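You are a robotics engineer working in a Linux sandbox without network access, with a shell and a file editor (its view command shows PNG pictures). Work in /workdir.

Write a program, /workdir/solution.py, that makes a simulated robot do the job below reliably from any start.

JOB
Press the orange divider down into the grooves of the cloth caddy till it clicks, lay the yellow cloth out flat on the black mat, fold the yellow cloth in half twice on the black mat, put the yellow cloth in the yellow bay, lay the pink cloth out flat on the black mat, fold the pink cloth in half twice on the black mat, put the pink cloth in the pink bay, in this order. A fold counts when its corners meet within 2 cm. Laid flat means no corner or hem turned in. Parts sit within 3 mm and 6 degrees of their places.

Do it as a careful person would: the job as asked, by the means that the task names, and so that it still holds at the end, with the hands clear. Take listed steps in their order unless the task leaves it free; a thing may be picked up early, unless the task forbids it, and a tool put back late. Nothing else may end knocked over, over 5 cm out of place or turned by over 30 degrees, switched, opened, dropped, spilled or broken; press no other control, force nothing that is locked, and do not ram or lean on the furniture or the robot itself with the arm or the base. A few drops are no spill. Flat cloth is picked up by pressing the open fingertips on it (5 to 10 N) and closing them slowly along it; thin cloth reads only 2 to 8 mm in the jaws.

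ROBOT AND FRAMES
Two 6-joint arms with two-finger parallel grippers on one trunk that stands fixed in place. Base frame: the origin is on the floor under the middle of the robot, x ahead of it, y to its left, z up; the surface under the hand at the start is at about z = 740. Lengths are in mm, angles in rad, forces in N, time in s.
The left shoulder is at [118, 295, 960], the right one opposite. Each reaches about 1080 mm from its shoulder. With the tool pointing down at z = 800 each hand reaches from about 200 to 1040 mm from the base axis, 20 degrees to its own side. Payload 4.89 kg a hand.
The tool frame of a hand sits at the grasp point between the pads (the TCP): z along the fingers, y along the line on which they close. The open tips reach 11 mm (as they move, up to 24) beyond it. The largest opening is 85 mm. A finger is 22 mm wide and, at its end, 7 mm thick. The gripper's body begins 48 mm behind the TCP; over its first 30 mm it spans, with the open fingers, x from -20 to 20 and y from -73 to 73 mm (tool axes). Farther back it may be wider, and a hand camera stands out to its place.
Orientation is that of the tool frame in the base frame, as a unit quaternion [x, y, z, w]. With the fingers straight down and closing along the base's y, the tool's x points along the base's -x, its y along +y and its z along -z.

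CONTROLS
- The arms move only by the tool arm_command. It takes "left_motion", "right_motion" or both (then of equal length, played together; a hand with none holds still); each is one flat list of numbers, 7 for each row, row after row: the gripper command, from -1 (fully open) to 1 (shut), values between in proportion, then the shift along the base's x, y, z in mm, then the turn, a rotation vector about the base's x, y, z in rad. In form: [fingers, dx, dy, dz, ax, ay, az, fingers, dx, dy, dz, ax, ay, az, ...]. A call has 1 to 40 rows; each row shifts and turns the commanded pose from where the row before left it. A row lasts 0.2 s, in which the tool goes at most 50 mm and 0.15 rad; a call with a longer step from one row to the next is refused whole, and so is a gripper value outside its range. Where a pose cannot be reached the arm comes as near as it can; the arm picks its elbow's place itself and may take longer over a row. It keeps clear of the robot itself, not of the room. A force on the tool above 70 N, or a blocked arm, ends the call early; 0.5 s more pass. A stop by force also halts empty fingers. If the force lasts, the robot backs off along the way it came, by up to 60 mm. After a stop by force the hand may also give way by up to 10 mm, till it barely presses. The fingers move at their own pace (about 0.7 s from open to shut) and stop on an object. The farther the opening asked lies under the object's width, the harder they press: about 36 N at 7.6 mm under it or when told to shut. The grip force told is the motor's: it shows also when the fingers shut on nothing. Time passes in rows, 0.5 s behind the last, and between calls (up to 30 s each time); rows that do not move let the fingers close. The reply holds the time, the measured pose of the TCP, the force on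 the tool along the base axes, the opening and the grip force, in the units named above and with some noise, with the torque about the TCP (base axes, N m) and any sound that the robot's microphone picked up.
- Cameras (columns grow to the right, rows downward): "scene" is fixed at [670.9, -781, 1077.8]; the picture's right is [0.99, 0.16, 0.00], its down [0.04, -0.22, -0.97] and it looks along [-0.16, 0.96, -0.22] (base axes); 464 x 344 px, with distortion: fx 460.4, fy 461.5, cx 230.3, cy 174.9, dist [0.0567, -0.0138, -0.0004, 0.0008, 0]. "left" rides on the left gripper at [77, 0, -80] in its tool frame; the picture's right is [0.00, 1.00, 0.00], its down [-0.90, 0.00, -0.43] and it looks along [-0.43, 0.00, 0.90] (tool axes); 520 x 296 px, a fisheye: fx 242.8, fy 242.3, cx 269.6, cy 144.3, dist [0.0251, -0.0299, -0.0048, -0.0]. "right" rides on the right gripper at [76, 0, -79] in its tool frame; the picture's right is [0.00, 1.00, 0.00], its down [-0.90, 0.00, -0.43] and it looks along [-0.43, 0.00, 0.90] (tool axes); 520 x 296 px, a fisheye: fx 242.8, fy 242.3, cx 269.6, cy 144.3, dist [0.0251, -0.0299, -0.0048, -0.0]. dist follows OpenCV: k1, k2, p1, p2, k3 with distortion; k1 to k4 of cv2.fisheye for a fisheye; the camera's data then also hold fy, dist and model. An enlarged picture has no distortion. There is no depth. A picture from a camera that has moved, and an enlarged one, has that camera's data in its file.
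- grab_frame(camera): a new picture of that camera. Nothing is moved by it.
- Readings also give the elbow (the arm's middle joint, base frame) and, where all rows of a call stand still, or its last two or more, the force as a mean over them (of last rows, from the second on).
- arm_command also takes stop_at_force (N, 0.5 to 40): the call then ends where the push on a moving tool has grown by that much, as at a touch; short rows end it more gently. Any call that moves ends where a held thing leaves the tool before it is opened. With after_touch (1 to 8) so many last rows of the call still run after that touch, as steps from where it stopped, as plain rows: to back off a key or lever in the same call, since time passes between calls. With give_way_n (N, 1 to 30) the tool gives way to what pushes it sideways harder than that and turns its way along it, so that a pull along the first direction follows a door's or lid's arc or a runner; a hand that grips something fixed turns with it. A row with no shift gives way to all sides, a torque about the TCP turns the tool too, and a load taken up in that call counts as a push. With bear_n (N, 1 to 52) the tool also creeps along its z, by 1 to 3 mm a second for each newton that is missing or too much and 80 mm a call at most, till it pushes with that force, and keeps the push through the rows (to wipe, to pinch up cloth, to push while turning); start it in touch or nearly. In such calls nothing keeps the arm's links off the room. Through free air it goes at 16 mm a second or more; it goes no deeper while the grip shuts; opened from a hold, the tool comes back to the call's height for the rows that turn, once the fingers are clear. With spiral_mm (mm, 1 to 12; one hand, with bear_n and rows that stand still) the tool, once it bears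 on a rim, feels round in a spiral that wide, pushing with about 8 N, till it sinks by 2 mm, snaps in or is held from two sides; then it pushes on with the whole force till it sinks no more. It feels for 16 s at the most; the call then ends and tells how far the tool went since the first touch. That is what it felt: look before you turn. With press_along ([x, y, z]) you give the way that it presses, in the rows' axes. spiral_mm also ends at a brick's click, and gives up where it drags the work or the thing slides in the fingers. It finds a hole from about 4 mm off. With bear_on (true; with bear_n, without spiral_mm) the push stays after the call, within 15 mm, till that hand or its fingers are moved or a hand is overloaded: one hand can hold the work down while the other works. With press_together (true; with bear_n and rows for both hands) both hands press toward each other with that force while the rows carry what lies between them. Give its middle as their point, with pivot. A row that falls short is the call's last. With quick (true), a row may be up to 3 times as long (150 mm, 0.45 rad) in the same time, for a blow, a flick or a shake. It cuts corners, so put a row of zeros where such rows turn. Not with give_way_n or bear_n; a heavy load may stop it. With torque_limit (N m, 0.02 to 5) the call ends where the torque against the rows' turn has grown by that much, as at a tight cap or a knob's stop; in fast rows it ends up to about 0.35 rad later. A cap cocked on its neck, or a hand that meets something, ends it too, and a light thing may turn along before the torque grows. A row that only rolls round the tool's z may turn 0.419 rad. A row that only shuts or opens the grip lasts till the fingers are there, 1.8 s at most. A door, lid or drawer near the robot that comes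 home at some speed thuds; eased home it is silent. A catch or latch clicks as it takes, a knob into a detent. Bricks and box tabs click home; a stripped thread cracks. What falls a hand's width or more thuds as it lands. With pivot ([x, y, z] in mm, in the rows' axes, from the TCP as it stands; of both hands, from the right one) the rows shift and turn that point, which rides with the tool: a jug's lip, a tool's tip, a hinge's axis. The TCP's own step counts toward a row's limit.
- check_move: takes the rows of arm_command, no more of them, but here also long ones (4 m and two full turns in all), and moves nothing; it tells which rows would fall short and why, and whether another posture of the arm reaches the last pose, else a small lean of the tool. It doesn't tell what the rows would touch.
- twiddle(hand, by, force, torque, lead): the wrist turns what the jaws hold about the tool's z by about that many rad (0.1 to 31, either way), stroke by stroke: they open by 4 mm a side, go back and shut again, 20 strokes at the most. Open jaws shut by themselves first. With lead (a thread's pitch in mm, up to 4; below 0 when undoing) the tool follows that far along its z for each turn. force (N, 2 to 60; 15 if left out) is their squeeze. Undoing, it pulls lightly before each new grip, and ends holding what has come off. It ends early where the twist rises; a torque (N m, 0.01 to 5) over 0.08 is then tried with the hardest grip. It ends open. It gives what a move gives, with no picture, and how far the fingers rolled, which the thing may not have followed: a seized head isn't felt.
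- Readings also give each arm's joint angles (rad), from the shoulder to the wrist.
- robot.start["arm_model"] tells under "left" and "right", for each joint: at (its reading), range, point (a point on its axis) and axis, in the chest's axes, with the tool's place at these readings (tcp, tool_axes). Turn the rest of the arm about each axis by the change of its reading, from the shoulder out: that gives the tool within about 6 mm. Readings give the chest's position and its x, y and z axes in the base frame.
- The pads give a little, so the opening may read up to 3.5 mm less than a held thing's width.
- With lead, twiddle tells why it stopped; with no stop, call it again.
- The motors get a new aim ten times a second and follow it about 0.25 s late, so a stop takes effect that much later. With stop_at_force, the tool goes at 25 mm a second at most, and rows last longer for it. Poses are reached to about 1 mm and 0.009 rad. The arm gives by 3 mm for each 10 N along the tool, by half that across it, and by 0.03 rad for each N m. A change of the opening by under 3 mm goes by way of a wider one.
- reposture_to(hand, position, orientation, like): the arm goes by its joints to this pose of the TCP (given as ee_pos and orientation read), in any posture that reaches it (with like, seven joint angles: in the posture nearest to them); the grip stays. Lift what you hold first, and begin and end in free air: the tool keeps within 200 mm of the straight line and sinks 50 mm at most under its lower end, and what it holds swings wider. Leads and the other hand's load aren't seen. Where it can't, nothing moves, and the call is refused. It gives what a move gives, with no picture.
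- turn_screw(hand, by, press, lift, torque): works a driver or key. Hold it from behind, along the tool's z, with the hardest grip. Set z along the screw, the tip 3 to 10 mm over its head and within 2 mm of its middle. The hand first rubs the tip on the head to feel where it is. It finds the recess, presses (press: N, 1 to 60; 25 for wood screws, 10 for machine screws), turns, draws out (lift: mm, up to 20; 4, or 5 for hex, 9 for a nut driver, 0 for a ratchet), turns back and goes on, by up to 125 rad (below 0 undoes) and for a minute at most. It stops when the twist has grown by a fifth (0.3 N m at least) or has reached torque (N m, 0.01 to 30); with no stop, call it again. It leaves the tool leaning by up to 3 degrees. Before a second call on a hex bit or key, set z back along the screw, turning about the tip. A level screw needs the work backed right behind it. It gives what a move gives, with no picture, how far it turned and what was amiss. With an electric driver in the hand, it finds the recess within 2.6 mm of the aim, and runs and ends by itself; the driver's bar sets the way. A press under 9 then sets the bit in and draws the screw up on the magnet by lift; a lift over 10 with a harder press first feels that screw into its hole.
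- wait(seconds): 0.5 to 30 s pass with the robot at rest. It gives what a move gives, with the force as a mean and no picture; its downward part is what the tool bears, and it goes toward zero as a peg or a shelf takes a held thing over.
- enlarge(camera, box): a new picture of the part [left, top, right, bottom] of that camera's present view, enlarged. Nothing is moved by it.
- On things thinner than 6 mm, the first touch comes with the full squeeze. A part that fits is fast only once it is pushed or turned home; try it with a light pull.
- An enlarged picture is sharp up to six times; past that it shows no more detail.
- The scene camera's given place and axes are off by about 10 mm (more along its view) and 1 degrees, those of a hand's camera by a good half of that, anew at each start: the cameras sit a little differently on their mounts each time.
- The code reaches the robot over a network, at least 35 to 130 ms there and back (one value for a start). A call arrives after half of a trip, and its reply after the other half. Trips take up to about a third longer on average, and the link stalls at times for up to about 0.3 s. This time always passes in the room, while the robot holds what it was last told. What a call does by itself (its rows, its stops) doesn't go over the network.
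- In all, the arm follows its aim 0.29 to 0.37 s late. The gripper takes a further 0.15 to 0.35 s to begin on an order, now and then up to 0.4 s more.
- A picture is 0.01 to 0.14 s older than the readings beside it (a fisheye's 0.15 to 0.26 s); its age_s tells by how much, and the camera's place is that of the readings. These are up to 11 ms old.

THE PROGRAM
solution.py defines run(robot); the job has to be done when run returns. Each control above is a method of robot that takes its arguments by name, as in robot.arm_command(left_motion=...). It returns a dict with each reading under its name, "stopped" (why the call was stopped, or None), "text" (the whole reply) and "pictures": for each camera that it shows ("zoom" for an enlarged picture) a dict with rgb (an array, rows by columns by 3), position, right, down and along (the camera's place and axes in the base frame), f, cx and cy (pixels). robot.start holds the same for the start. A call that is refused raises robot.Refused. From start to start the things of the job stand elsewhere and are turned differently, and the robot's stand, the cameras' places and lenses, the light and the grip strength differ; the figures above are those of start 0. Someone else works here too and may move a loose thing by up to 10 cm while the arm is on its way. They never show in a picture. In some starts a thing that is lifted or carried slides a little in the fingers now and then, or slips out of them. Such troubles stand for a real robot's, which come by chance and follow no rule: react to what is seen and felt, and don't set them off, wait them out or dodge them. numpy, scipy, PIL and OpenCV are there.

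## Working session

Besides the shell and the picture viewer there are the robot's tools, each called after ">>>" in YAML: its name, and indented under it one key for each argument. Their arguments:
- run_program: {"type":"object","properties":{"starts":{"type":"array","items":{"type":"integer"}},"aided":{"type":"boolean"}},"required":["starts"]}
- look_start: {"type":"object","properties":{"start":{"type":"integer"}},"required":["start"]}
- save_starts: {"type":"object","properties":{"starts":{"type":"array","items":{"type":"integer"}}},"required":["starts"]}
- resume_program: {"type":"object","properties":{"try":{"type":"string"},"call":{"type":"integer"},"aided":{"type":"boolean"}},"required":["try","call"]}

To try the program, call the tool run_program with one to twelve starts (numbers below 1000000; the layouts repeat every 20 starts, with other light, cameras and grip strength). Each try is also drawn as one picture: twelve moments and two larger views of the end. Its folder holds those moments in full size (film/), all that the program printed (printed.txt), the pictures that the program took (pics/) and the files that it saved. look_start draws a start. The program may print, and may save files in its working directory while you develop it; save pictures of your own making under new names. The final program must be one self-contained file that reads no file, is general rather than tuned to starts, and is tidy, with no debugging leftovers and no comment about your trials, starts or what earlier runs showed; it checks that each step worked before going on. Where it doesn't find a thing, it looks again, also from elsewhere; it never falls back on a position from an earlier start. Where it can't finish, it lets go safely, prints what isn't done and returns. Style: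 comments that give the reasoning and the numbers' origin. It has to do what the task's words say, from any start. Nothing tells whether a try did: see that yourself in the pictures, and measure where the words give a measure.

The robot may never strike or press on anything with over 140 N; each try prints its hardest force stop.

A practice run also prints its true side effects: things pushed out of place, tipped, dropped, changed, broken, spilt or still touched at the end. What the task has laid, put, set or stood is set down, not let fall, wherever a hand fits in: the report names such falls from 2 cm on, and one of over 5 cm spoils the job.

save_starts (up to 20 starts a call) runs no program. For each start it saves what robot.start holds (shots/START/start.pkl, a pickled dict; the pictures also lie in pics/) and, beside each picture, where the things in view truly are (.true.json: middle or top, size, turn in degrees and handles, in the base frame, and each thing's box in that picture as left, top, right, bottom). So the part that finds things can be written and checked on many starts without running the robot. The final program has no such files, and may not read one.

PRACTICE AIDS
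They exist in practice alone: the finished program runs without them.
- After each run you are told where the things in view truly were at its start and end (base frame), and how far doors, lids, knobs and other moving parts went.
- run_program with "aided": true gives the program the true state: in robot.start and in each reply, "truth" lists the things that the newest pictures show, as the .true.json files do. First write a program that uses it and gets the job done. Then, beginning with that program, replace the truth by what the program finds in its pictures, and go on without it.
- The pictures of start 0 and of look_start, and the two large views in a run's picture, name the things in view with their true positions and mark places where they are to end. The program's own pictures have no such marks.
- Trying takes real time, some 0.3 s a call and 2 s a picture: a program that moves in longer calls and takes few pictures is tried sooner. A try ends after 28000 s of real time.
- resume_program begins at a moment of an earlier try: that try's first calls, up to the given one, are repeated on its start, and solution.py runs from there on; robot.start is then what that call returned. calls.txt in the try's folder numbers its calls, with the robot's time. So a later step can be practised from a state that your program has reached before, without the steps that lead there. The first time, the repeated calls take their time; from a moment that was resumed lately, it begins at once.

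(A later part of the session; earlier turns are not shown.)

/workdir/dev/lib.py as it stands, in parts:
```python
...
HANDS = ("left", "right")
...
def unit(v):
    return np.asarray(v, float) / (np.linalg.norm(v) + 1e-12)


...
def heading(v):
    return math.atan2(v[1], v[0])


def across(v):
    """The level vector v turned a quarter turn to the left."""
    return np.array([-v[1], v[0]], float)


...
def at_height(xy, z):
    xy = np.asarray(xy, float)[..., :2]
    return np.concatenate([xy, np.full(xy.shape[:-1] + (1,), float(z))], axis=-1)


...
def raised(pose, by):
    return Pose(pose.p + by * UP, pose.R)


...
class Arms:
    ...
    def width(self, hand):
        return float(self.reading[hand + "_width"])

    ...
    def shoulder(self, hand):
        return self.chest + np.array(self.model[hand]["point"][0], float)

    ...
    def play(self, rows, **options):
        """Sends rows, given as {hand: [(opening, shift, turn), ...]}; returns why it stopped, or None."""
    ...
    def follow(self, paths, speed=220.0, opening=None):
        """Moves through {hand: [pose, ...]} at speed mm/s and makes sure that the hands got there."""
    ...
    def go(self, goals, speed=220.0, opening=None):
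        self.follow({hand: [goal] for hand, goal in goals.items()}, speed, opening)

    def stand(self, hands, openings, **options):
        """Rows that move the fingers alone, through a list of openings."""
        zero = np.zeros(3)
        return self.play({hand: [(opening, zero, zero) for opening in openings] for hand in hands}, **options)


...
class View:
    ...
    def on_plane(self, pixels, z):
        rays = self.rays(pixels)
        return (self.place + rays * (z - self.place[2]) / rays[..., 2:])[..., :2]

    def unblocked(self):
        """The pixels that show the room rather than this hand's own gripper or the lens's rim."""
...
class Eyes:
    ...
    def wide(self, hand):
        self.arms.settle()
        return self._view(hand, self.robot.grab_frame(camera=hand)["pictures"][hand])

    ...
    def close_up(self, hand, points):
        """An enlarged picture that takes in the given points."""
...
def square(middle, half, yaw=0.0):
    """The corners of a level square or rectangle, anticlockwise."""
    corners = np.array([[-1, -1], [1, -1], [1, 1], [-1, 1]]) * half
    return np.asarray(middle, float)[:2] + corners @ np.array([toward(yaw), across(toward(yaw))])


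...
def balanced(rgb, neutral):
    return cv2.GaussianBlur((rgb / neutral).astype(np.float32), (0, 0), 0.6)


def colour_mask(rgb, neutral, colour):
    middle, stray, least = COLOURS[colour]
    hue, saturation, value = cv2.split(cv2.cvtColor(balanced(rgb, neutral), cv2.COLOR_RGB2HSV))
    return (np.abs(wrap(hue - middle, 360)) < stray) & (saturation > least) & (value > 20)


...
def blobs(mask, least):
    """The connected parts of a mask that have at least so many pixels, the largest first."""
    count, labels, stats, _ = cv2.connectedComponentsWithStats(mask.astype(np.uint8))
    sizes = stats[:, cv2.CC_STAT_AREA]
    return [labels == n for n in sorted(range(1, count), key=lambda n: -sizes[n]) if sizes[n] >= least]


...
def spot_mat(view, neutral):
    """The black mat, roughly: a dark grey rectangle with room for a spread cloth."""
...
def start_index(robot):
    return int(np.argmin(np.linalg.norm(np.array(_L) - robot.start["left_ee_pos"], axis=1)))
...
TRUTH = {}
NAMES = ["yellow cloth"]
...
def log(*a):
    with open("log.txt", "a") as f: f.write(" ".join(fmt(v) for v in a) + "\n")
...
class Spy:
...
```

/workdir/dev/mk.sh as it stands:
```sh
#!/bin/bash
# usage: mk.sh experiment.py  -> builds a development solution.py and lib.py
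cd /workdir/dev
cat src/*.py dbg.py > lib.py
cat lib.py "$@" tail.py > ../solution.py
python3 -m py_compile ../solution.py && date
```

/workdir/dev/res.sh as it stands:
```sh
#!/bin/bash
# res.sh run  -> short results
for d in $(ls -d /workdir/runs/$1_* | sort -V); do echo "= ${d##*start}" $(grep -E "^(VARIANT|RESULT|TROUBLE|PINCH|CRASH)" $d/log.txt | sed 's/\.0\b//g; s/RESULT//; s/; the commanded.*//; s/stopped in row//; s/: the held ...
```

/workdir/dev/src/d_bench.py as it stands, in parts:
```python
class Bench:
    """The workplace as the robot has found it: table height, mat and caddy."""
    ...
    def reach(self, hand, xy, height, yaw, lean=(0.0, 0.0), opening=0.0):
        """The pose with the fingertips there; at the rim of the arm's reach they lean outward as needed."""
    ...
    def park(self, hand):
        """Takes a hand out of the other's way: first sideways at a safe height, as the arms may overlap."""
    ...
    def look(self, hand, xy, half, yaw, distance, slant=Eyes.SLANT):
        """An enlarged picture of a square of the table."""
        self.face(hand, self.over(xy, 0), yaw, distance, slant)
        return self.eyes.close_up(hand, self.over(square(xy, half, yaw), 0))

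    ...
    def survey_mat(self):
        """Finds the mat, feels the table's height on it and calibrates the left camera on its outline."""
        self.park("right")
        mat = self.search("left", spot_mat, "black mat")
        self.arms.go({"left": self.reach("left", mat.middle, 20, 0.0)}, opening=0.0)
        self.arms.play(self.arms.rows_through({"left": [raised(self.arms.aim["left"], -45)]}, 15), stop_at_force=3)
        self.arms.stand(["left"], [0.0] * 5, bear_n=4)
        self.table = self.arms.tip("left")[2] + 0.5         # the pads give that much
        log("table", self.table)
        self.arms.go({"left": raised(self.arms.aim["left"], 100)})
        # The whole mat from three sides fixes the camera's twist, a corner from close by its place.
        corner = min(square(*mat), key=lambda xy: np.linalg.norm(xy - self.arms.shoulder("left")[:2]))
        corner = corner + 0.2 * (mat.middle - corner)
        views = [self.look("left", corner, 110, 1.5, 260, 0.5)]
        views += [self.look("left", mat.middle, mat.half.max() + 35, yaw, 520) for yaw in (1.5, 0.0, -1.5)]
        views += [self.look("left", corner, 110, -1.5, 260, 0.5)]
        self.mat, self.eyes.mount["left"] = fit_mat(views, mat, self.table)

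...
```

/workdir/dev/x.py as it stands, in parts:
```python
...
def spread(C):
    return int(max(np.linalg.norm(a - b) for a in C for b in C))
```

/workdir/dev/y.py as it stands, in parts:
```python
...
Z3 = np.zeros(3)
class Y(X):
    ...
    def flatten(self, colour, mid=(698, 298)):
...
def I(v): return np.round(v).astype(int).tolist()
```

```bash
cd /workdir/dev; python3 - <<'EOF'
s = open('src/d_bench.py').read()
a = s.index("        corner = min(square(*mat)"); b = s.index("        self.mat, self.eyes.mount")
s = s[:a] + '''        views = [self.look("left", mat.middle, mat.half.max() + 40, yaw, 520) for yaw in (1.5, 0.0, -1.5)]
        whole = [box for box in (spot_mat(view, self.neutral["left"]) for view in views) if box is not None] or [mat]
        mat = max(whole, key=lambda box: box.half.prod())._replace(middle=np.mean([box.middle for box in whole], axis=0))
        corner = min(square(mat.middle, 0.8 * mat.half, mat.yaw),
                     key=lambda xy: np.linalg.norm(xy - self.arms.shoulder("left")[:2]))
        views += [self.look("left", corner, 110, yaw, 260, 0.5) for yaw in (-1.5, 0.0)]
''' + s[b:]
open('src/d_bench.py', 'w').write(s)
EOF
cat > f.py <<'EOF'

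Grip = namedtuple("Grip", "xy yaw lean")

class F:
    def __init__(self, b, colour):
        self.b, self.arms, self.colour = b, b.arms, colour
    def points(self, xy, half, distance, yaw=0.0, height=2):
        b = self.b
        b.park("right")
        view = b.look("left", xy, half, yaw, distance)
        rgb = balanced(view.rgb, b.neutral["left"])
        mask = colour_mask(view.rgb, b.neutral["left"], self.colour) & view.unblocked()
        mask &= rgb.max(axis=2) > 0.4 * np.median(rgb.max(axis=2)[mask])
        best = None
        for blob in blobs(mask, 3000):
            c = max(cv2.findContours(blob.astype(np.uint8), cv2.RETR_EXTERNAL, cv2.CHAIN_APPROX_NONE)[0], key=len)[:, 0]
            pts = view.on_plane(c, b.table + height)
            if pts[:, 1].mean() > 100: return pts
    def truth(self):
        return np.array(TRUTH[NAMES[0]]["own_corners"], float) - [0, 0, 740]
    def poses(self, grips, h, w=0.0, shift=(0, 0), lean=(0, 0)):
        return {k: self.b.reach(k, g.xy + shift, h, g.yaw, g.lean + np.array(lean), w) for k, g in grips.items()}
    def come(self, grips, w, h):
        a = self.arms
        if len(grips) == 2: a.go({"left": self.poses(grips, 90, w)["left"]}, opening=w); a.go(self.poses(grips, 90, w), opening=w)
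        a.go(self.poses(grips, 40, w), opening=w)
        a.go(self.poses(grips, h, w), speed=100)
    def press(self, hands, w, force=7):
        self.arms.stand(hands, [w] * 7, bear_n=force, press_along=[0, 0, -1])
    def shut(self, hands, force=7):
        a = self.arms
        if force: a.stand(hands, [0], bear_n=force, press_along=[0, 0, -1])
        a.stand(hands, [0])
        log("PINCH", *[f"{a.width(h):.1f}" for h in sorted(hands)])
    def carry(self, grips, pts, speed=130):
        mid = np.mean([g.xy for g in grips.values()], axis=0)
        ps = [self.poses(grips, p[2], 0, np.array(p[:2]) - mid, p[3:] or (0, 0)) for p in pts]
        try: self.arms.follow({h: [p[h] for p in ps] for h in grips}, speed)
        except Trouble as e:
            log("TROUBLE", e); self.arms.go(ps[-1], speed)
    def release(self, hands, w, up=70):
        a = self.arms
        a.stand(hands, [w]); a.go({h: raised(a.aim[h], up) for h in hands}, 100)
    def quad(self, pts):
        return np.array([pts[np.argmax(pts @ d)] for d in ([-1, 1], [-1, -1], [1, -1], [1, 1])])
    def fold1(self, back=0.0):
        C = self.quad(self.points((698, 298), 200, 480))
        log("verr", I(C - self.truth()[:, :2]))
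        near, far = C[:2].mean(0), C[2:].mean(0); ex = unit(far - near)
        G = {"right": Grip(near + 17 * ex, heading(ex), np.zeros(2)), "left": Grip(far - 15 * ex, heading(ex), np.zeros(2))}
        m = (near + far) / 2
        self.come(G, 40, 3); self.press(HANDS, 40); self.shut(HANDS)
        self.carry(G, [(*m, 60)])
        self.b.eyes.wide("left"); self.b.eyes.wide("right")
        self.carry(G, [(m[0], 330, 160), (m[0], 385, 160)])
        self.carry(G, [(m[0], 315, 110, 0, .3 * back), (m[0], 215, 25, 0, back), (m[0], 165, 9, 0, back)], 100)
        self.release(HANDS, 36)
        pts = self.points((698, 230), 175, 420)
        C = self.truth()[:, :2]
        log("RESULT f1", I(C[0] - C[1]), I(C[3] - C[2]))
        return pts
    def hem(self, o, ex, ey):
        pts = self.points(o, 50, 190, -Q, 1)
        u, v = (pts - o) @ ex, (pts - o) @ ey
        p = [o + s * 23 * ex + v[np.abs(u - s * 23) < 4].max() * ey for s in (-1, 1)]
        return (p[0] + p[1]) / 2, unit(p[1] - p[0])
EOF
cat > e14.py <<'EOF'

def run(robot):
    k = start_index(robot); robot = Spy(robot)
    b = Bench(robot); a = b.arms
    b.survey_mat()
    x = Y.__new__(Y); x.arms, x.eyes, x.table, x.robot, x.park = a, b.eyes, 740.0, robot, a.aim["right"]
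    for n, colour in enumerate(("yellow", "pink")):
        V = (k + 2 * n) % 4; R = (k // 4 + n) % 3
        log("VARIANT |", colour[0], f"V{V} R{R}")
        x.flatten(colour)
        f = F(b, colour)
        pts = f.fold1()
        C = f.quad(pts); ex = unit(C[2] + C[3] - C[0] - C[1]); ey = across(ex)
        o, c = (C[0] + C[3]) / 2, (C[1] + C[2]) / 2
        c = c + ((pts - c) @ ey)[np.abs((pts - c) @ ex) < 25].min() * ey
        o = o + ((pts - o) @ ey)[np.abs((pts - o) @ ex) < 25].max() * ey
        log("strip", I(np.linalg.norm(C - np.roll(C, -1, 0), axis=1)), np.linalg.norm(o - c))
        L = ["left"]
        if V == 1:
            f.come({"left": Grip(o - 48 * ey, heading(ex), np.zeros(2))}, 36, 5); f.press(L, 36, 4); f.shut(L, 4); f.release(L, 14, 50)
        if V == 3:
            G = {"left": Grip(o - 22 * ey, heading(ex) - Q, np.zeros(2))}
            f.come(G, 38, 5); f.press(L, 38, 4); f.shut(L, 4)
            f.carry(G, [(*(o - 22 * ey), 10), (*(o - 34 * ey), 10)], 60); f.release(L, 16, 50)
        o, hx = f.hem(o, ex, ey); hy = across(hx)
        lean = [.6, .45, .45, .45][V]; out = [1, 0, 0, 0][V]
        G = {"left": Grip(o + (out - 11 * math.cos(lean)) * hy, heading(hx) - Q, -lean * hy), "right": Grip(c + 13 * ey, heading(ex) + Q, .1 * ey)}
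        f.come(G, 40, 4); f.press(HANDS, 40)
        if V == 2: a.play({"left": [(40, at_height(-3.5 * hy, 0), Z3)] * 4 + [(40, Z3, Z3)] * 2, "right": [(40, Z3, Z3)] * 6}, bear_n=7, press_along=[0, 0, -1])
        b.eyes.close_up("left", at_height(square(o, 32), 740))
        f.shut(HANDS)
        m = (G["left"].xy + G["right"].xy) / 2
        f.carry(G, [(*m, 30)])
        b.eyes.wide("left")
        f.carry(G, [(*m, 80), (730, m[1], 165), (830, m[1], 165)])
        b.eyes.wide("left"); log("RESULT z", I(f.truth()[:, 2]))
        f.carry(G, [(760, m[1], 110), (660, m[1], 28), (615, m[1], 10)], 100)
        f.release(HANDS, 24)
        pts = f.points((680, 235), 120, 330, height=4)
        T = f.truth()[:, :2]; log("RESULT f2", I(T - T[2]), spread(T))
        shift = np.array([615, m[1]]) - m
        dx, force, h = [(0, 0, 8), (-6, 3, 8), (-3, 0, 5)][R]
        G2 = {"left": Grip(o + shift + [dx, -14], -Q, np.array([0, -.2])), "right": Grip(c + shift + [dx, 14], Q, np.array([0, .2]))}
        f.come(G2, 44, h)
        if force: f.press(HANDS, 44, force)
        b.eyes.close_up("left", at_height(square(G2["left"].xy, 36), 740))
        f.shut(HANDS, force)
        m = (G2["left"].xy + G2["right"].xy) / 2
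        y = m[1] - (pts[:, 1].max() + pts[:, 1].min()) / 2
        log("packet", np.ptp(pts, axis=0), pts[:, 0].min() - m[0], y)
        f.carry(G2, [(m[0] + 45, m[1], 80), (m[0] + 100, m[1], 200)])
        b.eyes.wide("left"); log("RESULT z", I(f.truth()[:, 2]))
        X = [828, 632][n] - 60
        f.carry(G2, [(X + 110, y, 205), (X + 135, y, 150)])
        f.carry(G2, [(X + 105, y, 110), (X + 35, y, 44), (X, y, 16)], 70)
        f.release(HANDS, 24)
        b.park("right"); b.look("left", (X + 60, 0), 120, -.5, 330)
        T = f.truth()[:, :2]; log("RESULT bay", I(T - T[2]), spread(T))
    b.look("left", (698, 400), 120, 0, 330)
EOF
./mk.sh x.py y.py f.py e14.py
```

```text
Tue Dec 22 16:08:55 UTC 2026
```

>>> run_program:
  starts: [20,21,22,23,24,25,26,27,28,29,30,31]
  aided: true

```text
start 20: the program ran to its end; ended at 393 s after 248 calls; force stops 0; side effects: none; picture: runs/019_start20/film.png
truly, at the start (base frame, mm): handled divider middle [620.0, -181.0, 788.0], turned 3.0 degrees; yellow cloth middle [630.0, 671.0, 755.0], its own corners [[554.0, 775.0, 747.0], [554.0, 568.0, 744.0], [705.0, 582.0, 741.0], [712.0, 776.0, 741.0]], 36% lying open; black mat top [730.0, 330.0, 740.0], turned 90.0 degrees; yellow bay top [828.0, 0.0, 744.0], turned 90.0 degrees; pink cloth middle [831.0, 671.0, 754.0], its own corners [[723.0, 769.0, 743.0], [744.0, 578.0, 741.0], [887.0, 573.0, 741.0], [900.0, 764.0, 741.0]], 37% lying open; pink bay top [632.0, 0.0, 744.0], turned 90.0 degrees; cloth caddy middle [730.0, 0.0, 760.0], turned -90.0 degrees; divider stand middle [620.0, -181.0, 751.0], turned 3.0 degrees
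truly, at the end (base frame, mm): handled divider middle [620.0, -181.0, 788.0], turned 3.0 degrees; yellow cloth middle [830.0, -8.0, 753.0], its own corners [[895.0, 92.0, 745.0], [880.0, -39.0, 745.0], [923.0, -3.0, 745.0], [895.0, 77.0, 747.0]], 31% lying open; black mat top [730.0, 330.0, 740.0], turned 90.0 degrees; yellow bay top [828.0, 0.0, 744.0], turned 90.0 degrees; pink cloth middle [629.0, -7.0, 750.0], its own corners [[692.0, 78.0, 745.0], [697.0, 68.0, 746.0], [701.0, 60.0, 746.0], [698.0, 65.0, 748.0]], 27% lying open; silicone spacer middle [380.0, -305.0, 749.0], turned -90.0 degrees; silicone spacer middle [392.0, -355.0, 749.0], turned -90.0 degrees; carriage plate middle [540.0, -370.0, 762.0], turned -90.0 degrees; divider stand middle [620.0, -181.0, 751.0], turned 3.0 degrees; silicone spacer middle [380.0, -405.0, 749.0], turned -90.0 degrees; silicone spacer middle [392.0, -455.0, 749.0], turned -90.0 degrees; belt clamp middle [380.0, -530.0, 749.0], turned -96.0 degrees; cloth caddy middle [730.0, 0.0, 760.0], turned -90.0 degrees

start 21: the program ran to its end; ended at 388 s after 241 calls; force stops 0; side effects: none; picture: runs/019_start21/film.png
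truly, at the start (base frame, mm): handled divider middle [673.0, -190.0, 788.0], turned 20.0 degrees; yellow cloth middle [630.0, 671.0, 755.0], its own corners [[554.0, 775.0, 747.0], [554.0, 568.0, 744.0], [705.0, 582.0, 741.0], [712.0, 776.0, 741.0]], 36% lying open; black mat top [730.0, 330.0, 740.0], turned 90.0 degrees; yellow bay top [828.0, 0.0, 744.0], turned 90.0 degrees; pink cloth middle [831.0, 671.0, 754.0], its own corners [[723.0, 769.0, 743.0], [744.0, 578.0, 741.0], [887.0, 573.0, 741.0], [900.0, 764.0, 741.0]], 37% lying open; pink bay top [632.0, 0.0, 744.0], turned 90.0 degrees; cloth caddy middle [730.0, 0.0, 760.0], turned -90.0 degrees; divider stand middle [673.0, -190.0, 751.0], turned 20.0 degrees; silicone spacer middle [380.0, -305.0, 749.0], turned -90.0 degrees
truly, at the end (base frame, mm): handled divider middle [673.0, -190.0, 788.0], turned 20.0 degrees; yellow cloth middle [825.0, -19.0, 753.0], its own corners [[889.0, 86.0, 745.0], [852.0, -23.0, 745.0], [901.0, -17.0, 745.0], [896.0, 47.0, 745.0]], 29% lying open; black mat top [730.0, 330.0, 740.0], turned 90.0 degrees; yellow bay top [828.0, 0.0, 744.0], turned 90.0 degrees; pink cloth middle [627.0, -3.0, 751.0], its own corners [[676.0, 84.0, 746.0], [686.0, 74.0, 749.0], [689.0, 65.0, 748.0], [689.0, 68.0, 757.0]], 26% lying open; pink bay top [632.0, 0.0, 744.0], turned 90.0 degrees; silicone spacer middle [380.0, -305.0, 749.0], turned -90.0 degrees; silicone spacer middle [392.0, -355.0, 749.0], turned -90.0 degrees; carriage plate middle [540.0, -370.0, 762.0], turned -90.0 degrees; silicone spacer middle [380.0, -405.0, 749.0], turned -90.0 degrees; divider stand middle [673.0, -190.0, 751.0], turned 20.0 degrees; silicone spacer middle [392.0, -455.0, 749.0], turned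 -90.0 degrees; belt clamp middle [380.0, -530.0, 749.0], turned -96.0 degrees; cloth caddy middle [730.0, 0.0, 760.0], turned -90.0 degrees

start 22: the program ran to its end; ended at 411 s after 262 calls; force stops 0; side effects: none; picture: runs/019_start22/film.png
truly, at the start (base frame, mm): handled divider middle [620.0, -191.0, 788.0], turned 12.0 degrees; yellow cloth middle [630.0, 671.0, 755.0], its own corners [[554.0, 775.0, 747.0], [554.0, 568.0, 744.0], [705.0, 582.0, 741.0], [712.0, 776.0, 741.0]], 36% lying open; black mat top [730.0, 330.0, 740.0], turned 90.0 degrees; yellow bay top [828.0, 0.0, 744.0], turned 90.0 degrees; pink cloth middle [831.0, 671.0, 754.0], its own corners [[723.0, 769.0, 743.0], [744.0, 578.0, 741.0], [887.0, 573.0, 741.0], [900.0, 764.0, 741.0]], 37% lying open; pink bay top [632.0, 0.0, 744.0], turned 90.0 degrees; cloth caddy middle [730.0, 0.0, 760.0], turned -90.0 degrees; divider stand middle [620.0, -191.0, 751.0], turned 12.0 degrees
truly, at the end (base frame, mm): handled divider middle [620.0, -191.0, 788.0], turned 12.0 degrees; yellow cloth middle [816.0, -2.0, 751.0], its own corners [[861.0, 91.0, 745.0], [879.0, 74.0, 746.0], [883.0, 73.0, 746.0], [876.0, 74.0, 750.0]], 27% lying open; black mat top [730.0, 330.0, 740.0], turned 90.0 degrees; yellow bay top [828.0, 0.0, 744.0], turned 90.0 degrees; pink cloth middle [625.0, -10.0, 753.0], its own corners [[672.0, 51.0, 745.0], [688.0, 65.0, 746.0], [701.0, 63.0, 745.0], [676.0, 76.0, 747.0]], 26% lying open; pink bay top [632.0, 0.0, 744.0], turned 90.0 degrees; silicone spacer middle [380.0, -305.0, 749.0], turned -90.0 degrees; silicone spacer middle [392.0, -355.0, 749.0], turned -90.0 degrees; carriage plate middle [540.0, -370.0, 762.0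], turned -90.0 degrees; divider stand middle [620.0, -191.0, 751.0], turned 12.0 degrees; silicone spacer middle [380.0, -405.0, 749.0], turned -90.0 degrees; silicone spacer middle [392.0, -455.0, 749.0], turned -90.0 degrees; belt clamp middle [380.0, -530.0, 749.0], turned -96.0 degrees; cloth caddy middle [730.0, 0.0, 760.0], turned -90.0 degrees

start 23: the program ran to its end; ended at 427 s after 260 calls; force stops 0; side effects: none; picture: runs/019_start23/film.png
truly, at the start (base frame, mm): handled divider middle [780.0, -194.0, 788.0], turned 11.0 degrees; yellow cloth middle [630.0, 671.0, 755.0], its own corners [[554.0, 775.0, 747.0], [554.0, 568.0, 744.0], [705.0, 582.0, 741.0], [712.0, 776.0, 741.0]], 36% lying open; black mat top [730.0, 330.0, 740.0], turned 90.0 degrees; yellow bay top [828.0, 0.0, 744.0], turned 90.0 degrees; pink cloth middle [831.0, 671.0, 754.0], its own corners [[723.0, 769.0, 743.0], [744.0, 578.0, 741.0], [887.0, 573.0, 741.0], [900.0, 764.0, 741.0]], 37% lying open; pink bay top [632.0, 0.0, 744.0], turned 90.0 degrees; cloth caddy middle [730.0, 0.0, 760.0], turned -90.0 degrees
truly, at the end (base frame, mm): handled divider middle [780.0, -194.0, 788.0], turned 11.0 degrees; yellow cloth middle [815.0, -6.0, 753.0], its own corners [[878.0, 77.0, 745.0], [894.0, 54.0, 745.0], [895.0, 55.0, 746.0], [871.0, 60.0, 750.0]], 27% lying open; black mat top [730.0, 330.0, 740.0], turned 90.0 degrees; yellow bay top [828.0, 0.0, 744.0], turned 90.0 degrees; pink cloth middle [607.0, -11.0, 753.0], its own corners [[688.0, 41.0, 745.0], [691.0, 31.0, 745.0], [691.0, 48.0, 747.0], [640.0, 90.0, 745.0]], 27% lying open; pink bay top [632.0, 0.0, 744.0], turned 90.0 degrees; silicone spacer middle [380.0, -305.0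, 749.0], turned -90.0 degrees; silicone spacer middle [392.0, -355.0, 749.0], turned -90.0 degrees; carriage plate middle [540.0, -370.0, 762.0], turned -90.0 degrees; silicone spacer middle [380.0, -405.0, 749.0], turned -90.0 degrees; silicone spacer middle [392.0, -455.0, 749.0], turned -90.0 degrees; belt clamp middle [380.0, -530.0, 749.0], turned -96.0 degrees; divider stand middle [780.0, -194.0, 751.0], turned 11.0 degrees; cloth caddy middle [730.0, 0.0, 760.0], turned -90.0 degrees

start 24: the program ran to its end; ended at 396 s after 239 calls; force stops 0; side effects: none; picture: runs/019_start24/film.png
truly, at the start (base frame, mm): handled divider middle [726.0, -195.0, 788.0], turned -13.0 degrees; yellow cloth middle [630.0, 671.0, 755.0], its own corners [[554.0, 775.0, 747.0], [554.0, 568.0, 744.0], [705.0, 582.0, 741.0], [712.0, 776.0, 741.0]], 36% lying open; black mat top [730.0, 330.0, 740.0], turned 90.0 degrees; yellow bay top [828.0, 0.0, 744.0], turned 90.0 degrees; pink cloth middle [831.0, 671.0, 754.0], its own corners [[723.0, 769.0, 743.0], [744.0, 578.0, 741.0], [887.0, 573.0, 741.0], [900.0, 764.0, 741.0]], 37% lying open; pink bay top [632.0, 0.0, 744.0], turned 90.0 degrees; cloth caddy middle [730.0, 0.0, 760.0], turned -90.0 degrees; divider stand middle [726.0, -195.0, 751.0], turned -13.0 degrees
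truly, at the end (base frame, mm): handled divider middle [726.0, -195.0, 788.0], turned -13.0 degrees; yellow cloth middle [832.0, -3.0, 754.0], its own corners [[887.0, 94.0, 745.0], [888.0, 26.0, 751.0], [923.0, 17.0, 745.0], [896.0, 79.0, 746.0]], 29% lying open; black mat top [730.0, 330.0, 740.0], turned 90.0 degrees; yellow bay top [828.0, 0.0, 744.0], turned 90.0 degrees; pink cloth middle [632.0, -1.0, 750.0], its own corners [[697.0, 84.0, 745.0], [697.0, 73.0, 747.0], [705.0, 67.0, 748.0], [673.0, 83.0, 745.0]], 27% lying open; pink bay top [632.0, 0.0, 744.0], turned 90.0 degrees; silicone spacer middle [380.0, -305.0, 749.0], turned -90.0 degrees; silicone spacer middle [392.0, -355.0, 749.0], turned -90.0 degrees; carriage plate middle [540.0, -370.0, 762.0], turned -90.0 degrees; carriage rest middle [540.0, -370.0, 747.0], turned -90.0 degrees; silicone spacer middle [380.0, -405.0, 749.0], turned -90.0 degrees; silicone spacer middle [392.0, -455.0, 749.0], turned -90.0 degrees; divider stand middle [726.0, -195.0, 751.0], turned -13.0 degrees; belt clamp middle [380.0, -530.0, 749.0], turned -96.0 degrees; cloth caddy middle [730.0, 0.0, 760.0], turned -90.0 degrees

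start 25: the program ran to its end; ended at 395 s after 248 calls; force stops 0; side effects: none; picture: runs/019_start25/film.png
truly, at the start (base frame, mm): handled divider middle [632.0, -184.0, 788.0], turned 22.0 degrees; yellow cloth middle [630.0, 671.0, 755.0], its own corners [[554.0, 775.0, 747.0], [554.0, 568.0, 744.0], [705.0, 582.0, 741.0], [712.0, 776.0, 741.0]], 36% lying open; black mat top [730.0, 330.0, 740.0], turned 90.0 degrees; yellow bay top [828.0, 0.0, 744.0], turned 90.0 degrees; pink cloth middle [831.0, 671.0, 754.0], its own corners [[723.0, 769.0, 743.0], [744.0, 578.0, 741.0], [887.0, 573.0, 741.0], [900.0, 764.0, 741.0]], 37% lying open; pink bay top [632.0, 0.0, 744.0], turned 90.0 degrees; cloth caddy middle [730.0, 0.0, 760.0], turned -90.0 degrees; divider stand middle [632.0, -184.0, 751.0], turned 22.0 degrees
truly, at the end (base frame, mm): handled divider middle [632.0, -184.0, 788.0], turned 22.0 degrees; yellow cloth middle [833.0, -1.0, 753.0], its own corners [[877.0, 83.0, 756.0], [850.0, -21.0, 745.0], [923.0, 1.0, 745.0], [882.0, 86.0, 745.0]], 30% lying open; black mat top [730.0, 330.0, 740.0], turned 90.0 degrees; yellow bay top [828.0, 0.0, 744.0], turned 90.0 degrees; pink cloth middle [628.0, -1.0, 748.0], its own corners [[695.0, 82.0, 745.0], [693.0, 77.0, 747.0], [699.0, 72.0, 748.0], [672.0, 83.0, 750.0]], 27% lying open; pink bay top [632.0, 0.0, 744.0], turned 90.0 degrees; silicone spacer middle [380.0, -305.0, 749.0], turned -90.0 degrees; silicone spacer middle [392.0, -355.0, 749.0], turned -90.0 degrees; carriage plate middle [540.0, -370.0, 762.0], turned -90.0 degrees; divider stand middle [632.0, -184.0, 751.0], turned 22.0 degrees; silicone spacer middle [380.0, -405.0, 749.0], turned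 -90.0 degrees; silicone spacer middle [392.0, -455.0, 749.0], turned -90.0 degrees; belt clamp middle [380.0, -530.0, 749.0], turned -96.0 degrees; cloth caddy middle [730.0, 0.0, 760.0], turned -90.0 degrees

start 26: the program ran to its end; ended at 406 s after 248 calls; force stops 0; side effects: none; picture: runs/019_start26/film.png
truly, at the start (base frame, mm): handled divider middle [607.0, -171.0, 788.0], turned -6.0 degrees; yellow cloth middle [630.0, 671.0, 755.0], its own corners [[554.0, 775.0, 747.0], [554.0, 568.0, 744.0], [705.0, 582.0, 741.0], [712.0, 776.0, 741.0]], 36% lying open; black mat top [730.0, 330.0, 740.0], turned 90.0 degrees; yellow bay top [828.0, 0.0, 744.0], turned 90.0 degrees; pink cloth middle [831.0, 671.0, 754.0], its own corners [[723.0, 769.0, 743.0], [744.0, 578.0, 741.0], [887.0, 573.0, 741.0], [900.0, 764.0, 741.0]], 37% lying open; pink bay top [632.0, 0.0, 744.0], turned 90.0 degrees; cloth caddy middle [730.0, 0.0, 760.0], turned -90.0 degrees; divider stand middle [607.0, -171.0, 751.0], turned -6.0 degrees
truly, at the end (base frame, mm): handled divider middle [607.0, -171.0, 788.0], turned -6.0 degrees; yellow cloth middle [824.0, -7.0, 753.0], its own corners [[872.0, 94.0, 745.0], [908.0, 4.0, 749.0], [922.0, -23.0, 745.0], [877.0, 76.0, 745.0]], 31% lying open; black mat top [730.0, 330.0, 740.0], turned 90.0 degrees; yellow bay top [828.0, 0.0, 744.0], turned 90.0 degrees; pink cloth middle [616.0, 1.0, 748.0], its own corners [[682.0, 84.0, 745.0], [684.0, 76.0, 748.0], [688.0, 69.0, 748.0], [673.0, 84.0, 750.0]], 27% lying open; pink bay top [632.0, 0.0, 744.0], turned 90.0 degrees; silicone spacer middle [380.0, -305.0, 749.0], turned -90.0 degrees; silicone spacer middle [392.0, -355.0, 749.0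], turned -90.0 degrees; divider stand middle [607.0, -171.0, 751.0], turned -6.0 degrees; carriage plate middle [540.0, -370.0, 762.0], turned -90.0 degrees; silicone spacer middle [380.0, -405.0, 749.0], turned -90.0 degrees; silicone spacer middle [392.0, -455.0, 749.0], turned -90.0 degrees; belt clamp middle [380.0, -530.0, 749.0], turned -96.0 degrees; cloth caddy middle [730.0, 0.0, 760.0], turned -90.0 degrees

start 27: the program ran to its end; ended at 403 s after 247 calls; force stops 0; side effects: none; picture: runs/019_start27/film.png
truly, at the start (base frame, mm): handled divider middle [612.0, -170.0, 788.0], turned 1.0 degrees; yellow cloth middle [630.0, 671.0, 755.0], its own corners [[554.0, 775.0, 747.0], [554.0, 568.0, 744.0], [705.0, 582.0, 741.0], [712.0, 776.0, 741.0]], 36% lying open; black mat top [730.0, 330.0, 740.0], turned 90.0 degrees; yellow bay top [828.0, 0.0, 744.0], turned 90.0 degrees; pink cloth middle [831.0, 671.0, 754.0], its own corners [[723.0, 769.0, 743.0], [744.0, 578.0, 741.0], [887.0, 573.0, 741.0], [900.0, 764.0, 741.0]], 37% lying open; pink bay top [632.0, 0.0, 744.0], turned 90.0 degrees; cloth caddy middle [730.0, 0.0, 760.0], turned -90.0 degrees; divider stand middle [612.0, -170.0, 751.0], turned 1.0 degrees
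truly, at the end (base frame, mm): handled divider middle [612.0, -170.0, 788.0], turned 1.0 degrees; yellow cloth middle [808.0, -5.0, 750.0], its own corners [[862.0, 87.0, 745.0], [884.0, 55.0, 745.0], [884.0, 63.0, 746.0], [863.0, 74.0, 750.0]], 28% lying open; black mat top [730.0, 330.0, 740.0], turned 90.0 degrees; yellow bay top [828.0, 0.0, 744.0], turned 90.0 degrees; pink cloth middle [632.0, -11.0, 749.0], its own corners [[692.0, 74.0, 745.0], [700.0, 64.0, 745.0], [706.0, 54.0, 746.0], [702.0, 62.0, 751.0]], 27% lying open; pink bay top [632.0, 0.0, 744.0], turned 90.0 degrees; silicone spacer middle [380.0, -305.0, 749.0], turned -90.0 degrees; silicone spacer middle [392.0, -355.0, 749.0], turned -90.0 degrees; divider stand middle [612.0, -170.0, 751.0], turned 1.0 degrees; carriage plate middle [540.0, -370.0, 762.0], turned -90.0 degrees; carriage rest middle [540.0, -370.0, 747.0], turned -90.0 degrees; silicone spacer middle [380.0, -405.0, 749.0], turned -90.0 degrees; silicone spacer middle [392.0, -455.0, 749.0], turned -90.0 degrees; belt clamp middle [380.0, -530.0, 749.0], turned -96.0 degrees; cloth caddy middle [730.0, 0.0, 760.0], turned -90.0 degrees

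start 28: the program ran to its end; ended at 387 s after 241 calls; force stops 0; side effects: none; picture: runs/019_start28/film.png
truly, at the start (base frame, mm): handled divider middle [648.0, -204.0, 788.0], turned -6.0 degrees; yellow cloth middle [630.0, 671.0, 755.0], its own corners [[554.0, 775.0, 747.0], [554.0, 568.0, 744.0], [705.0, 582.0, 741.0], [712.0, 776.0, 741.0]], 36% lying open; black mat top [730.0, 330.0, 740.0], turned 90.0 degrees; yellow bay top [828.0, 0.0, 744.0], turned 90.0 degrees; pink cloth middle [831.0, 671.0, 754.0], its own corners [[723.0, 769.0, 743.0], [744.0, 578.0, 741.0], [887.0, 573.0, 741.0], [900.0, 764.0, 741.0]], 37% lying open; pink bay top [632.0, 0.0, 744.0], turned 90.0 degrees; cloth caddy middle [730.0, 0.0, 760.0], turned -90.0 degrees; divider stand middle [648.0, -204.0, 751.0], turned -6.0 degrees
truly, at the end (base frame, mm): handled divider middle [648.0, -204.0, 788.0], turned -6.0 degrees; yellow cloth middle [828.0, -8.0, 752.0], its own corners [[892.0, 94.0, 745.0], [856.0, -49.0, 745.0], [922.0, 20.0, 745.0], [899.0, 64.0, 745.0]], 31% lying open; black mat top [730.0, 330.0, 740.0], turned 90.0 degrees; yellow bay top [828.0, 0.0, 744.0], turned 90.0 degrees; pink cloth middle [628.0, 0.0, 748.0], its own corners [[695.0, 82.0, 745.0], [696.0, 76.0, 747.0], [701.0, 68.0, 748.0], [677.0, 83.0, 750.0]], 27% lying open; silicone spacer middle [380.0, -305.0, 749.0], turned -90.0 degrees; silicone spacer middle [392.0, -355.0, 749.0], turned -90.0 degrees; carriage plate middle [540.0, -370.0, 762.0], turned -90.0 degrees; silicone spacer middle [380.0, -405.0, 749.0], turned -90.0 degrees; divider stand middle [648.0, -204.0, 751.0], turned -6.0 degrees; silicone spacer middle [392.0, -455.0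, 749.0], turned -90.0 degrees; belt clamp middle [380.0, -530.0, 749.0], turned -96.0 degrees; cloth caddy middle [730.0, 0.0, 760.0], turned -90.0 degrees

start 29: the program ran to its end; ended at 378 s after 234 calls; force stops 0; side effects: none; picture: runs/019_start29/film.png
truly, at the start (base frame, mm): handled divider middle [644.0, -168.0, 788.0], turned -18.0 degrees; yellow cloth middle [630.0, 671.0, 755.0], its own corners [[554.0, 775.0, 747.0], [554.0, 568.0, 744.0], [705.0, 582.0, 741.0], [712.0, 776.0, 741.0]], 36% lying open; black mat top [730.0, 330.0, 740.0], turned 90.0 degrees; yellow bay top [828.0, 0.0, 744.0], turned 90.0 degrees; pink cloth middle [831.0, 671.0, 754.0], its own corners [[723.0, 769.0, 743.0], [744.0, 578.0, 741.0], [887.0, 573.0, 741.0], [900.0, 764.0, 741.0]], 37% lying open; pink bay top [632.0, 0.0, 744.0], turned 90.0 degrees; cloth caddy middle [730.0, 0.0, 760.0], turned -90.0 degrees; divider stand middle [644.0, -168.0, 751.0], turned -18.0 degrees
truly, at the end (base frame, mm): handled divider middle [644.0, -168.0, 788.0], turned -18.0 degrees; yellow cloth middle [837.0, -35.0, 760.0], its own corners [[885.0, 89.0, 745.0], [859.0, -47.0, 748.0], [911.0, -80.0, 756.0], [887.0, 62.0, 746.0]], 32% lying open; black mat top [730.0, 330.0, 740.0], turned 90.0 degrees; yellow bay top [828.0, 0.0, 744.0], turned 90.0 degrees; pink cloth middle [624.0, -2.0, 749.0], its own corners [[669.0, 77.0, 745.0], [697.0, 71.0, 745.0], [700.0, 60.0, 746.0], [679.0, 77.0, 749.0]], 26% lying open; pink bay top [632.0, 0.0, 744.0], turned 90.0 degrees; silicone spacer middle [380.0, -305.0, 749.0], turned -90.0 degrees; silicone spacer middle [392.0, -355.0, 749.0], turned -90.0 degrees; carriage plate middle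 [540.0, -370.0, 762.0], turned -90.0 degrees; silicone spacer middle [380.0, -405.0, 749.0], turned -90.0 degrees; divider stand middle [644.0, -168.0, 751.0], turned -18.0 degrees; silicone spacer middle [392.0, -455.0, 749.0], turned -90.0 degrees; belt clamp middle [380.0, -530.0, 749.0], turned -96.0 degrees; cloth caddy middle [730.0, 0.0, 760.0], turned -90.0 degrees

start 30: the program ran to its end; ended at 396 s after 248 calls; force stops 0; side effects: none; picture: runs/019_start30/film.png
truly, at the start (base frame, mm): handled divider middle [707.0, -206.0, 788.0], turned -4.0 degrees; yellow cloth middle [630.0, 671.0, 755.0], its own corners [[554.0, 775.0, 747.0], [554.0, 568.0, 744.0], [705.0, 582.0, 741.0], [712.0, 776.0, 741.0]], 36% lying open; black mat top [730.0, 330.0, 740.0], turned 90.0 degrees; yellow bay top [828.0, 0.0, 744.0], turned 90.0 degrees; pink cloth middle [831.0, 671.0, 754.0], its own corners [[723.0, 769.0, 743.0], [744.0, 578.0, 741.0], [887.0, 573.0, 741.0], [900.0, 764.0, 741.0]], 37% lying open; pink bay top [632.0, 0.0, 744.0], turned 90.0 degrees; cloth caddy middle [730.0, 0.0, 760.0], turned -90.0 degrees; divider stand middle [707.0, -206.0, 751.0], turned -4.0 degrees
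truly, at the end (base frame, mm): handled divider middle [707.0, -206.0, 788.0], turned -4.0 degrees; yellow cloth middle [808.0, 73.0, 762.0], its own corners [[901.0, 83.0, 770.0], [744.0, 176.0, 742.0], [768.0, 157.0, 741.0], [902.0, 53.0, 767.0]], 24% lying open; black mat top [730.0, 330.0, 740.0], turned 90.0 degrees; yellow bay top [828.0, 0.0, 744.0], turned 90.0 degrees; pink cloth middle [635.0, -13.0, 752.0], its own corners [[667.0, 84.0, 745.0], [687.0, 12.0, 745.0], [730.0, -4.0, 745.0], [675.0, 87.0, 746.0]], 29% lying open; silicone spacer middle [380.0, -305.0, 749.0], turned -90.0 degrees; silicone spacer middle [392.0, -355.0, 749.0], turned -90.0 degrees; carriage plate middle [540.0, -370.0, 762.0], turned -90.0 degrees; silicone spacer middle [380.0, -405.0, 749.0], turned -90.0 degrees; silicone spacer middle [392.0, -455.0, 749.0], turned -90.0 degrees; divider stand middle [707.0, -206.0, 751.0], turned -4.0 degrees; belt clamp middle [380.0, -530.0, 749.0], turned -96.0 degrees; cloth caddy middle [730.0, 0.0, 760.0], turned -90.0 degrees

start 31: the program ran to its end; ended at 431 s after 262 calls; force stops 0; side effects: wipe pink is still touched; picture: runs/019_start31/film.png
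truly, at the start (base frame, mm): handled divider middle [750.0, -177.0, 788.0], turned -26.0 degrees; yellow cloth middle [630.0, 671.0, 755.0], its own corners [[554.0, 775.0, 747.0], [554.0, 568.0, 744.0], [705.0, 582.0, 741.0], [712.0, 776.0, 741.0]], 36% lying open; black mat top [730.0, 330.0, 740.0], turned 90.0 degrees; yellow bay top [828.0, 0.0, 744.0], turned 90.0 degrees; pink cloth middle [831.0, 671.0, 754.0], its own corners [[723.0, 769.0, 743.0], [744.0, 578.0, 741.0], [887.0, 573.0, 741.0], [900.0, 764.0, 741.0]], 37% lying open; pink bay top [632.0, 0.0, 744.0], turned 90.0 degrees; cloth caddy middle [730.0, 0.0, 760.0], turned -90.0 degrees; divider stand middle [750.0, -177.0, 751.0], turned -26.0 degrees; silicone spacer middle [380.0, -305.0, 749.0], turned -90.0 degrees
truly, at the end (base frame, mm): handled divider middle [750.0, -177.0, 788.0], turned -26.0 degrees; yellow cloth middle [811.0, 8.0, 757.0], its own corners [[876.0, 91.0, 745.0], [868.0, 76.0, 745.0], [884.0, 48.0, 745.0], [885.0, 54.0, 760.0]], 26% lying open; black mat top [730.0, 330.0, 740.0], turned 90.0 degrees; yellow bay top [828.0, 0.0, 744.0], turned 90.0 degrees; pink cloth middle [721.0, 424.0, 831.0], its own corners [[699.0, 519.0, 792.0], [677.0, 300.0, 742.0], [803.0, 368.0, 744.0], [694.0, 485.0, 884.0]], 22% lying open; pink bay top [632.0, 0.0, 744.0], turned 90.0 degrees; silicone spacer middle [380.0, -305.0, 749.0], turned -90.0 degrees; silicone spacer middle [392.0, -355.0, 749.0], turned -90.0 degrees; carriage plate middle [540.0, -370.0, 762.0], turned -90.0 degrees; silicone spacer middle [380.0, -405.0, 749.0], turned -90.0 degrees; silicone spacer middle [392.0, -455.0, 749.0], turned -90.0 degrees; divider stand middle [750.0, -177.0, 751.0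], turned -26.0 degrees; belt clamp middle [380.0, -530.0, 749.0], turned -96.0 degrees; cloth caddy middle [730.0, 0.0, 760.0], turned -90.0 degrees
```

```bash
cd /workdir/dev; ./res.sh 019 | sed 's/VARIANT//g; s/PINCH/P/g; s/\[0,0\],//g' | awk -F'|' '{for(i=2;i<=NF;i++) print substr($i,4) substr($i,1,2) $1}' | sort
```

```text
V0 R0 P 2.9 2.6 f1 [-9,9] [-4,4] P 4.4 3.1 z [33,1,1,31] f2 [[-63,120],[-44,-29],[-53,93]] 150 P 2 3.6 z [61,27,37,66] bay [[-30,74],[-66,-69],[-23,44]] 147   y= 28  
V0 R1 P 2.4 2.8 f1 [-10,9] [-5,8] P 2.8 4.1 z [33,5,11,40] f2 [[-47,91],[3,14],[-42,71]] 102 P 2.2 5.4 z [79,30,41,83] bay [[-50,117],[-14,27],[-45,99]] 127   y= 26  
V0 R1 P 2.7 2.3 f1 [-3,8] [-1,4] P 2.9 3.2 z [31,27,30,37] f2 [[-14,16],[-5,6],[-2,4]] 21 P 3.5 3.8 z [62,67,65,92] bay [[-31,17],[-3,11],[-21,17]] 35 p= 29  
V0 R1 P 2.8 2.7 f1 [-1,11] [-1,3] P 4 4.7 z [33,28,28,37] f2 [[-14,18],[-6,5],[-3,5]] 22 P 4.9 3.8 z [64,63,63,73] bay [[-13,19],[-3,9],[0,3]] 23 p= 21  
V0 R1 P 2.9 3.2 f1 [-3,8] [-2,4] P 3.6 3.9 z [33,30,31,36] f2 [[-14,20],[-4,5],[-4,4]] 24 P 5.3 4.1 z [62,63,62,70] bay [[-9,18],[-4,8],[-3,5]] 20 p= 20  
V0 R1 P 3.5 3.2 f1 [-4,8] [0,4] P 4.8 3.9 z [28,26,27,35] f2 [[-10,17],[-3,8],[-4,7]] 19 P 11.6 4.5 z [65,35,38,80] bay [[-63,88],[-43,16],[-55,91]] 108 p= 30  
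V0 R1 P 4 4.1 f1 [-10,8] [-5,7] P 2.1 4.9 z [31,1,1,35] f2 [[-68,136],[-67,-3],[-54,108]] 152 P 2.1 3.9 z [79,20,23,77] bay [[-46,82],[-73,-22],[-41,85]] 111   y= 25  
V0 R2 P 2.2 2.7 f1 [-9,10] [-5,6] P 2.7 5.3 z [29,1,1,30] f2 [[-51,91],[-24,8],[-42,76]] 104 P 2.3 2.8 z [62,37,26,67] bay [[-36,77],[-35,9],[-27,62]] 85   y= 24  
V1 R0 P 3.4 2.9 f1 [-3,9] [-1,4] P 2.1 P 3.8 3.2 z [37,30,30,40] f2 [[-24,25],[-6,5],[-6,5]] 34 P 4 3 z [59,61,58,67] bay [[-14,20],[-6,10],[-4,8]] 24 p= 27  
V1 R0 P 4 3.4 f1 [-10,7] [-6,7] P 1.8 P 3.4 5.1 z [36,32,34,46] f2 [[-22,-2],[-3,3],[-6,9]] 22 P 3.9 2.7 z [75,64,70,86] bay [[-8,43],[-16,28],[1,6]] 43   y= 31  
V1 R1 P 2.9 2.8 f1 [-9,6] [-7,4] P 1.8 P 3.6 4.2 z [40,25,29,33] f2 [[-25,23],[-4,2],[-1,0]] 33 P 5.4 3.2 z [79,73,82,101] bay [[-22,18],[-4,1],[-7,1]] 28   y= 22  
V1 R2 P 2.8 3.1 f1 [-9,10] [-6,5] P 2.4 P 3.9 3.6 z [34,30,31,38] f2 [[-17,23],[-2,1],[-3,5]] 28 P 4.3 3.2 z [65,62,69,104] bay [[-17,22],[-1,-1],[-24,5]] 28   y= 23  
V2 R0 P 2.1 3 f1 [-10,6] [-7,5] P 2.3 3.4 z [32,1,5,34] f2 [[-70,106],[2,17],[-48,71]] 127 P 2.1 1.9 z [62,1,17,63] bay [[-26,169],[-52,33],[-24,142]] 170   y= 29  
V2 R0 P 2.3 3.1 f1 [-3,13] [-3,7] P 4.8 4.2 z [34,35,24,45] f2 [[-21,29],[-19,19],[-18,16]] 35 P 2.8 2.2 z [61,68,65,102] bay [[-8,17],[-8,6],[-32,16]] 35 p= 24  
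V2 R0 P 2.6 2.7 f1 [-10,10] [-6,6] P 2.8 3 z [32,1,3,38] f2 [[-40,75],[22,-21],[-29,52]] 114 P 2 3.5 z [61,31,52,68] bay [[-12,103],[-49,-6],[-5,64]] 115   y= 21  
V2 R0 P 2.9 3.5 f1 [-11,7] [-7,6] P 2.3 5 z [32,1,1,33] f2 [[-49,96],[-37,-10],[-41,71]] 107 P 2.1 0 z [75,1,1,80] bay [[134,-77],[-18,20],[134,-108]] 198   y= 30  
V2 R0 P 3.3 4.6 f1 [-9,10] [-4,7] P 2.5 2.5 z [36,1,1,47] f2 [[-68,108],[-45,-46],[-61,88]] 155 P 1.9 5.8 z [57,47,39,68] bay [[-28,95],[-43,-36],[-28,80]] 131   y= 20  
V2 R1 P 3 2.7 f1 [-2,9] [0,3] P 4.2 4.4 z [31,30,29,42] f2 [[-13,17],[-4,5],[-5,6]] 21 P 4 3.8 z [64,67,66,92] bay [[-6,14],[-5,8],[-24,15]] 28 p= 28  
V2 R2 P 2.4 2.3 f1 [-3,11] [-1,5] P 3.1 4.5 z [35,28,32,50] f2 [[-16,10],[-7,-3],[-7,8]] 18 P 4.4 3 z [75,77,78,96] bay [[-6,15],[-4,7],[-15,15]] 21 p= 26  
V2 R2 P 2.7 2.8 f1 [-2,10] [-1,2] P 4.6 5.3 z [28,22,23,33] f2 [[-15,19],[-4,7],[-4,5]] 24 P 9.9 3.9 z [62,65,63,96] bay [[-4,10],[-6,5],[-27,11]] 29 p= 25  
V3 R0 P 2.7 2.5 f1 [-2,12] [-2,3] P 3.2 P 4.3 2.9 z [51,46,43,64] f2 [[-21,12],[-6,-2],[-17,19]] 25 P 2.5 6.6 z [64,72,73,115] bay [[-3,-7],[0,-17],[-51,42]] 77 p= 23  
V3 R1 P 3.4 3.2 f1 [-2,10] [-1,3] P 3.4 P 4.1 4.9 z [52,44,44,67] f2 [[-19,14],[-3,-1],[-20,8]] 23 P 0.8 4 z [53,53,63,114] bay [[-60,88],[-38,-20],[-82,57]] 110 p= 31  
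V3 R2 P 2.2 3 f1 [-8,9] [-4,3] P 2.2 P 5.1 2.3 z [49,26,32,56] f2 [[-30,24],[-9,-6],[-18,9]] 38 P 4.5 10.2 z [80,69,70,94] bay [[-22,24],[0,-8],[-21,11]] 38   y= 27  
V3 R2 P 2.8 2.7 f1 [-4,9] [-2,3] P 2.4 P 3.8 3.6 z [58,34,30,52] f2 [[-39,30],[-11,6],[-20,10]] 49 P 3.9 3.6 z [52,64,66,95] bay [[-29,-12],[-13,2],[-25,13]] 31 p= 22  
```

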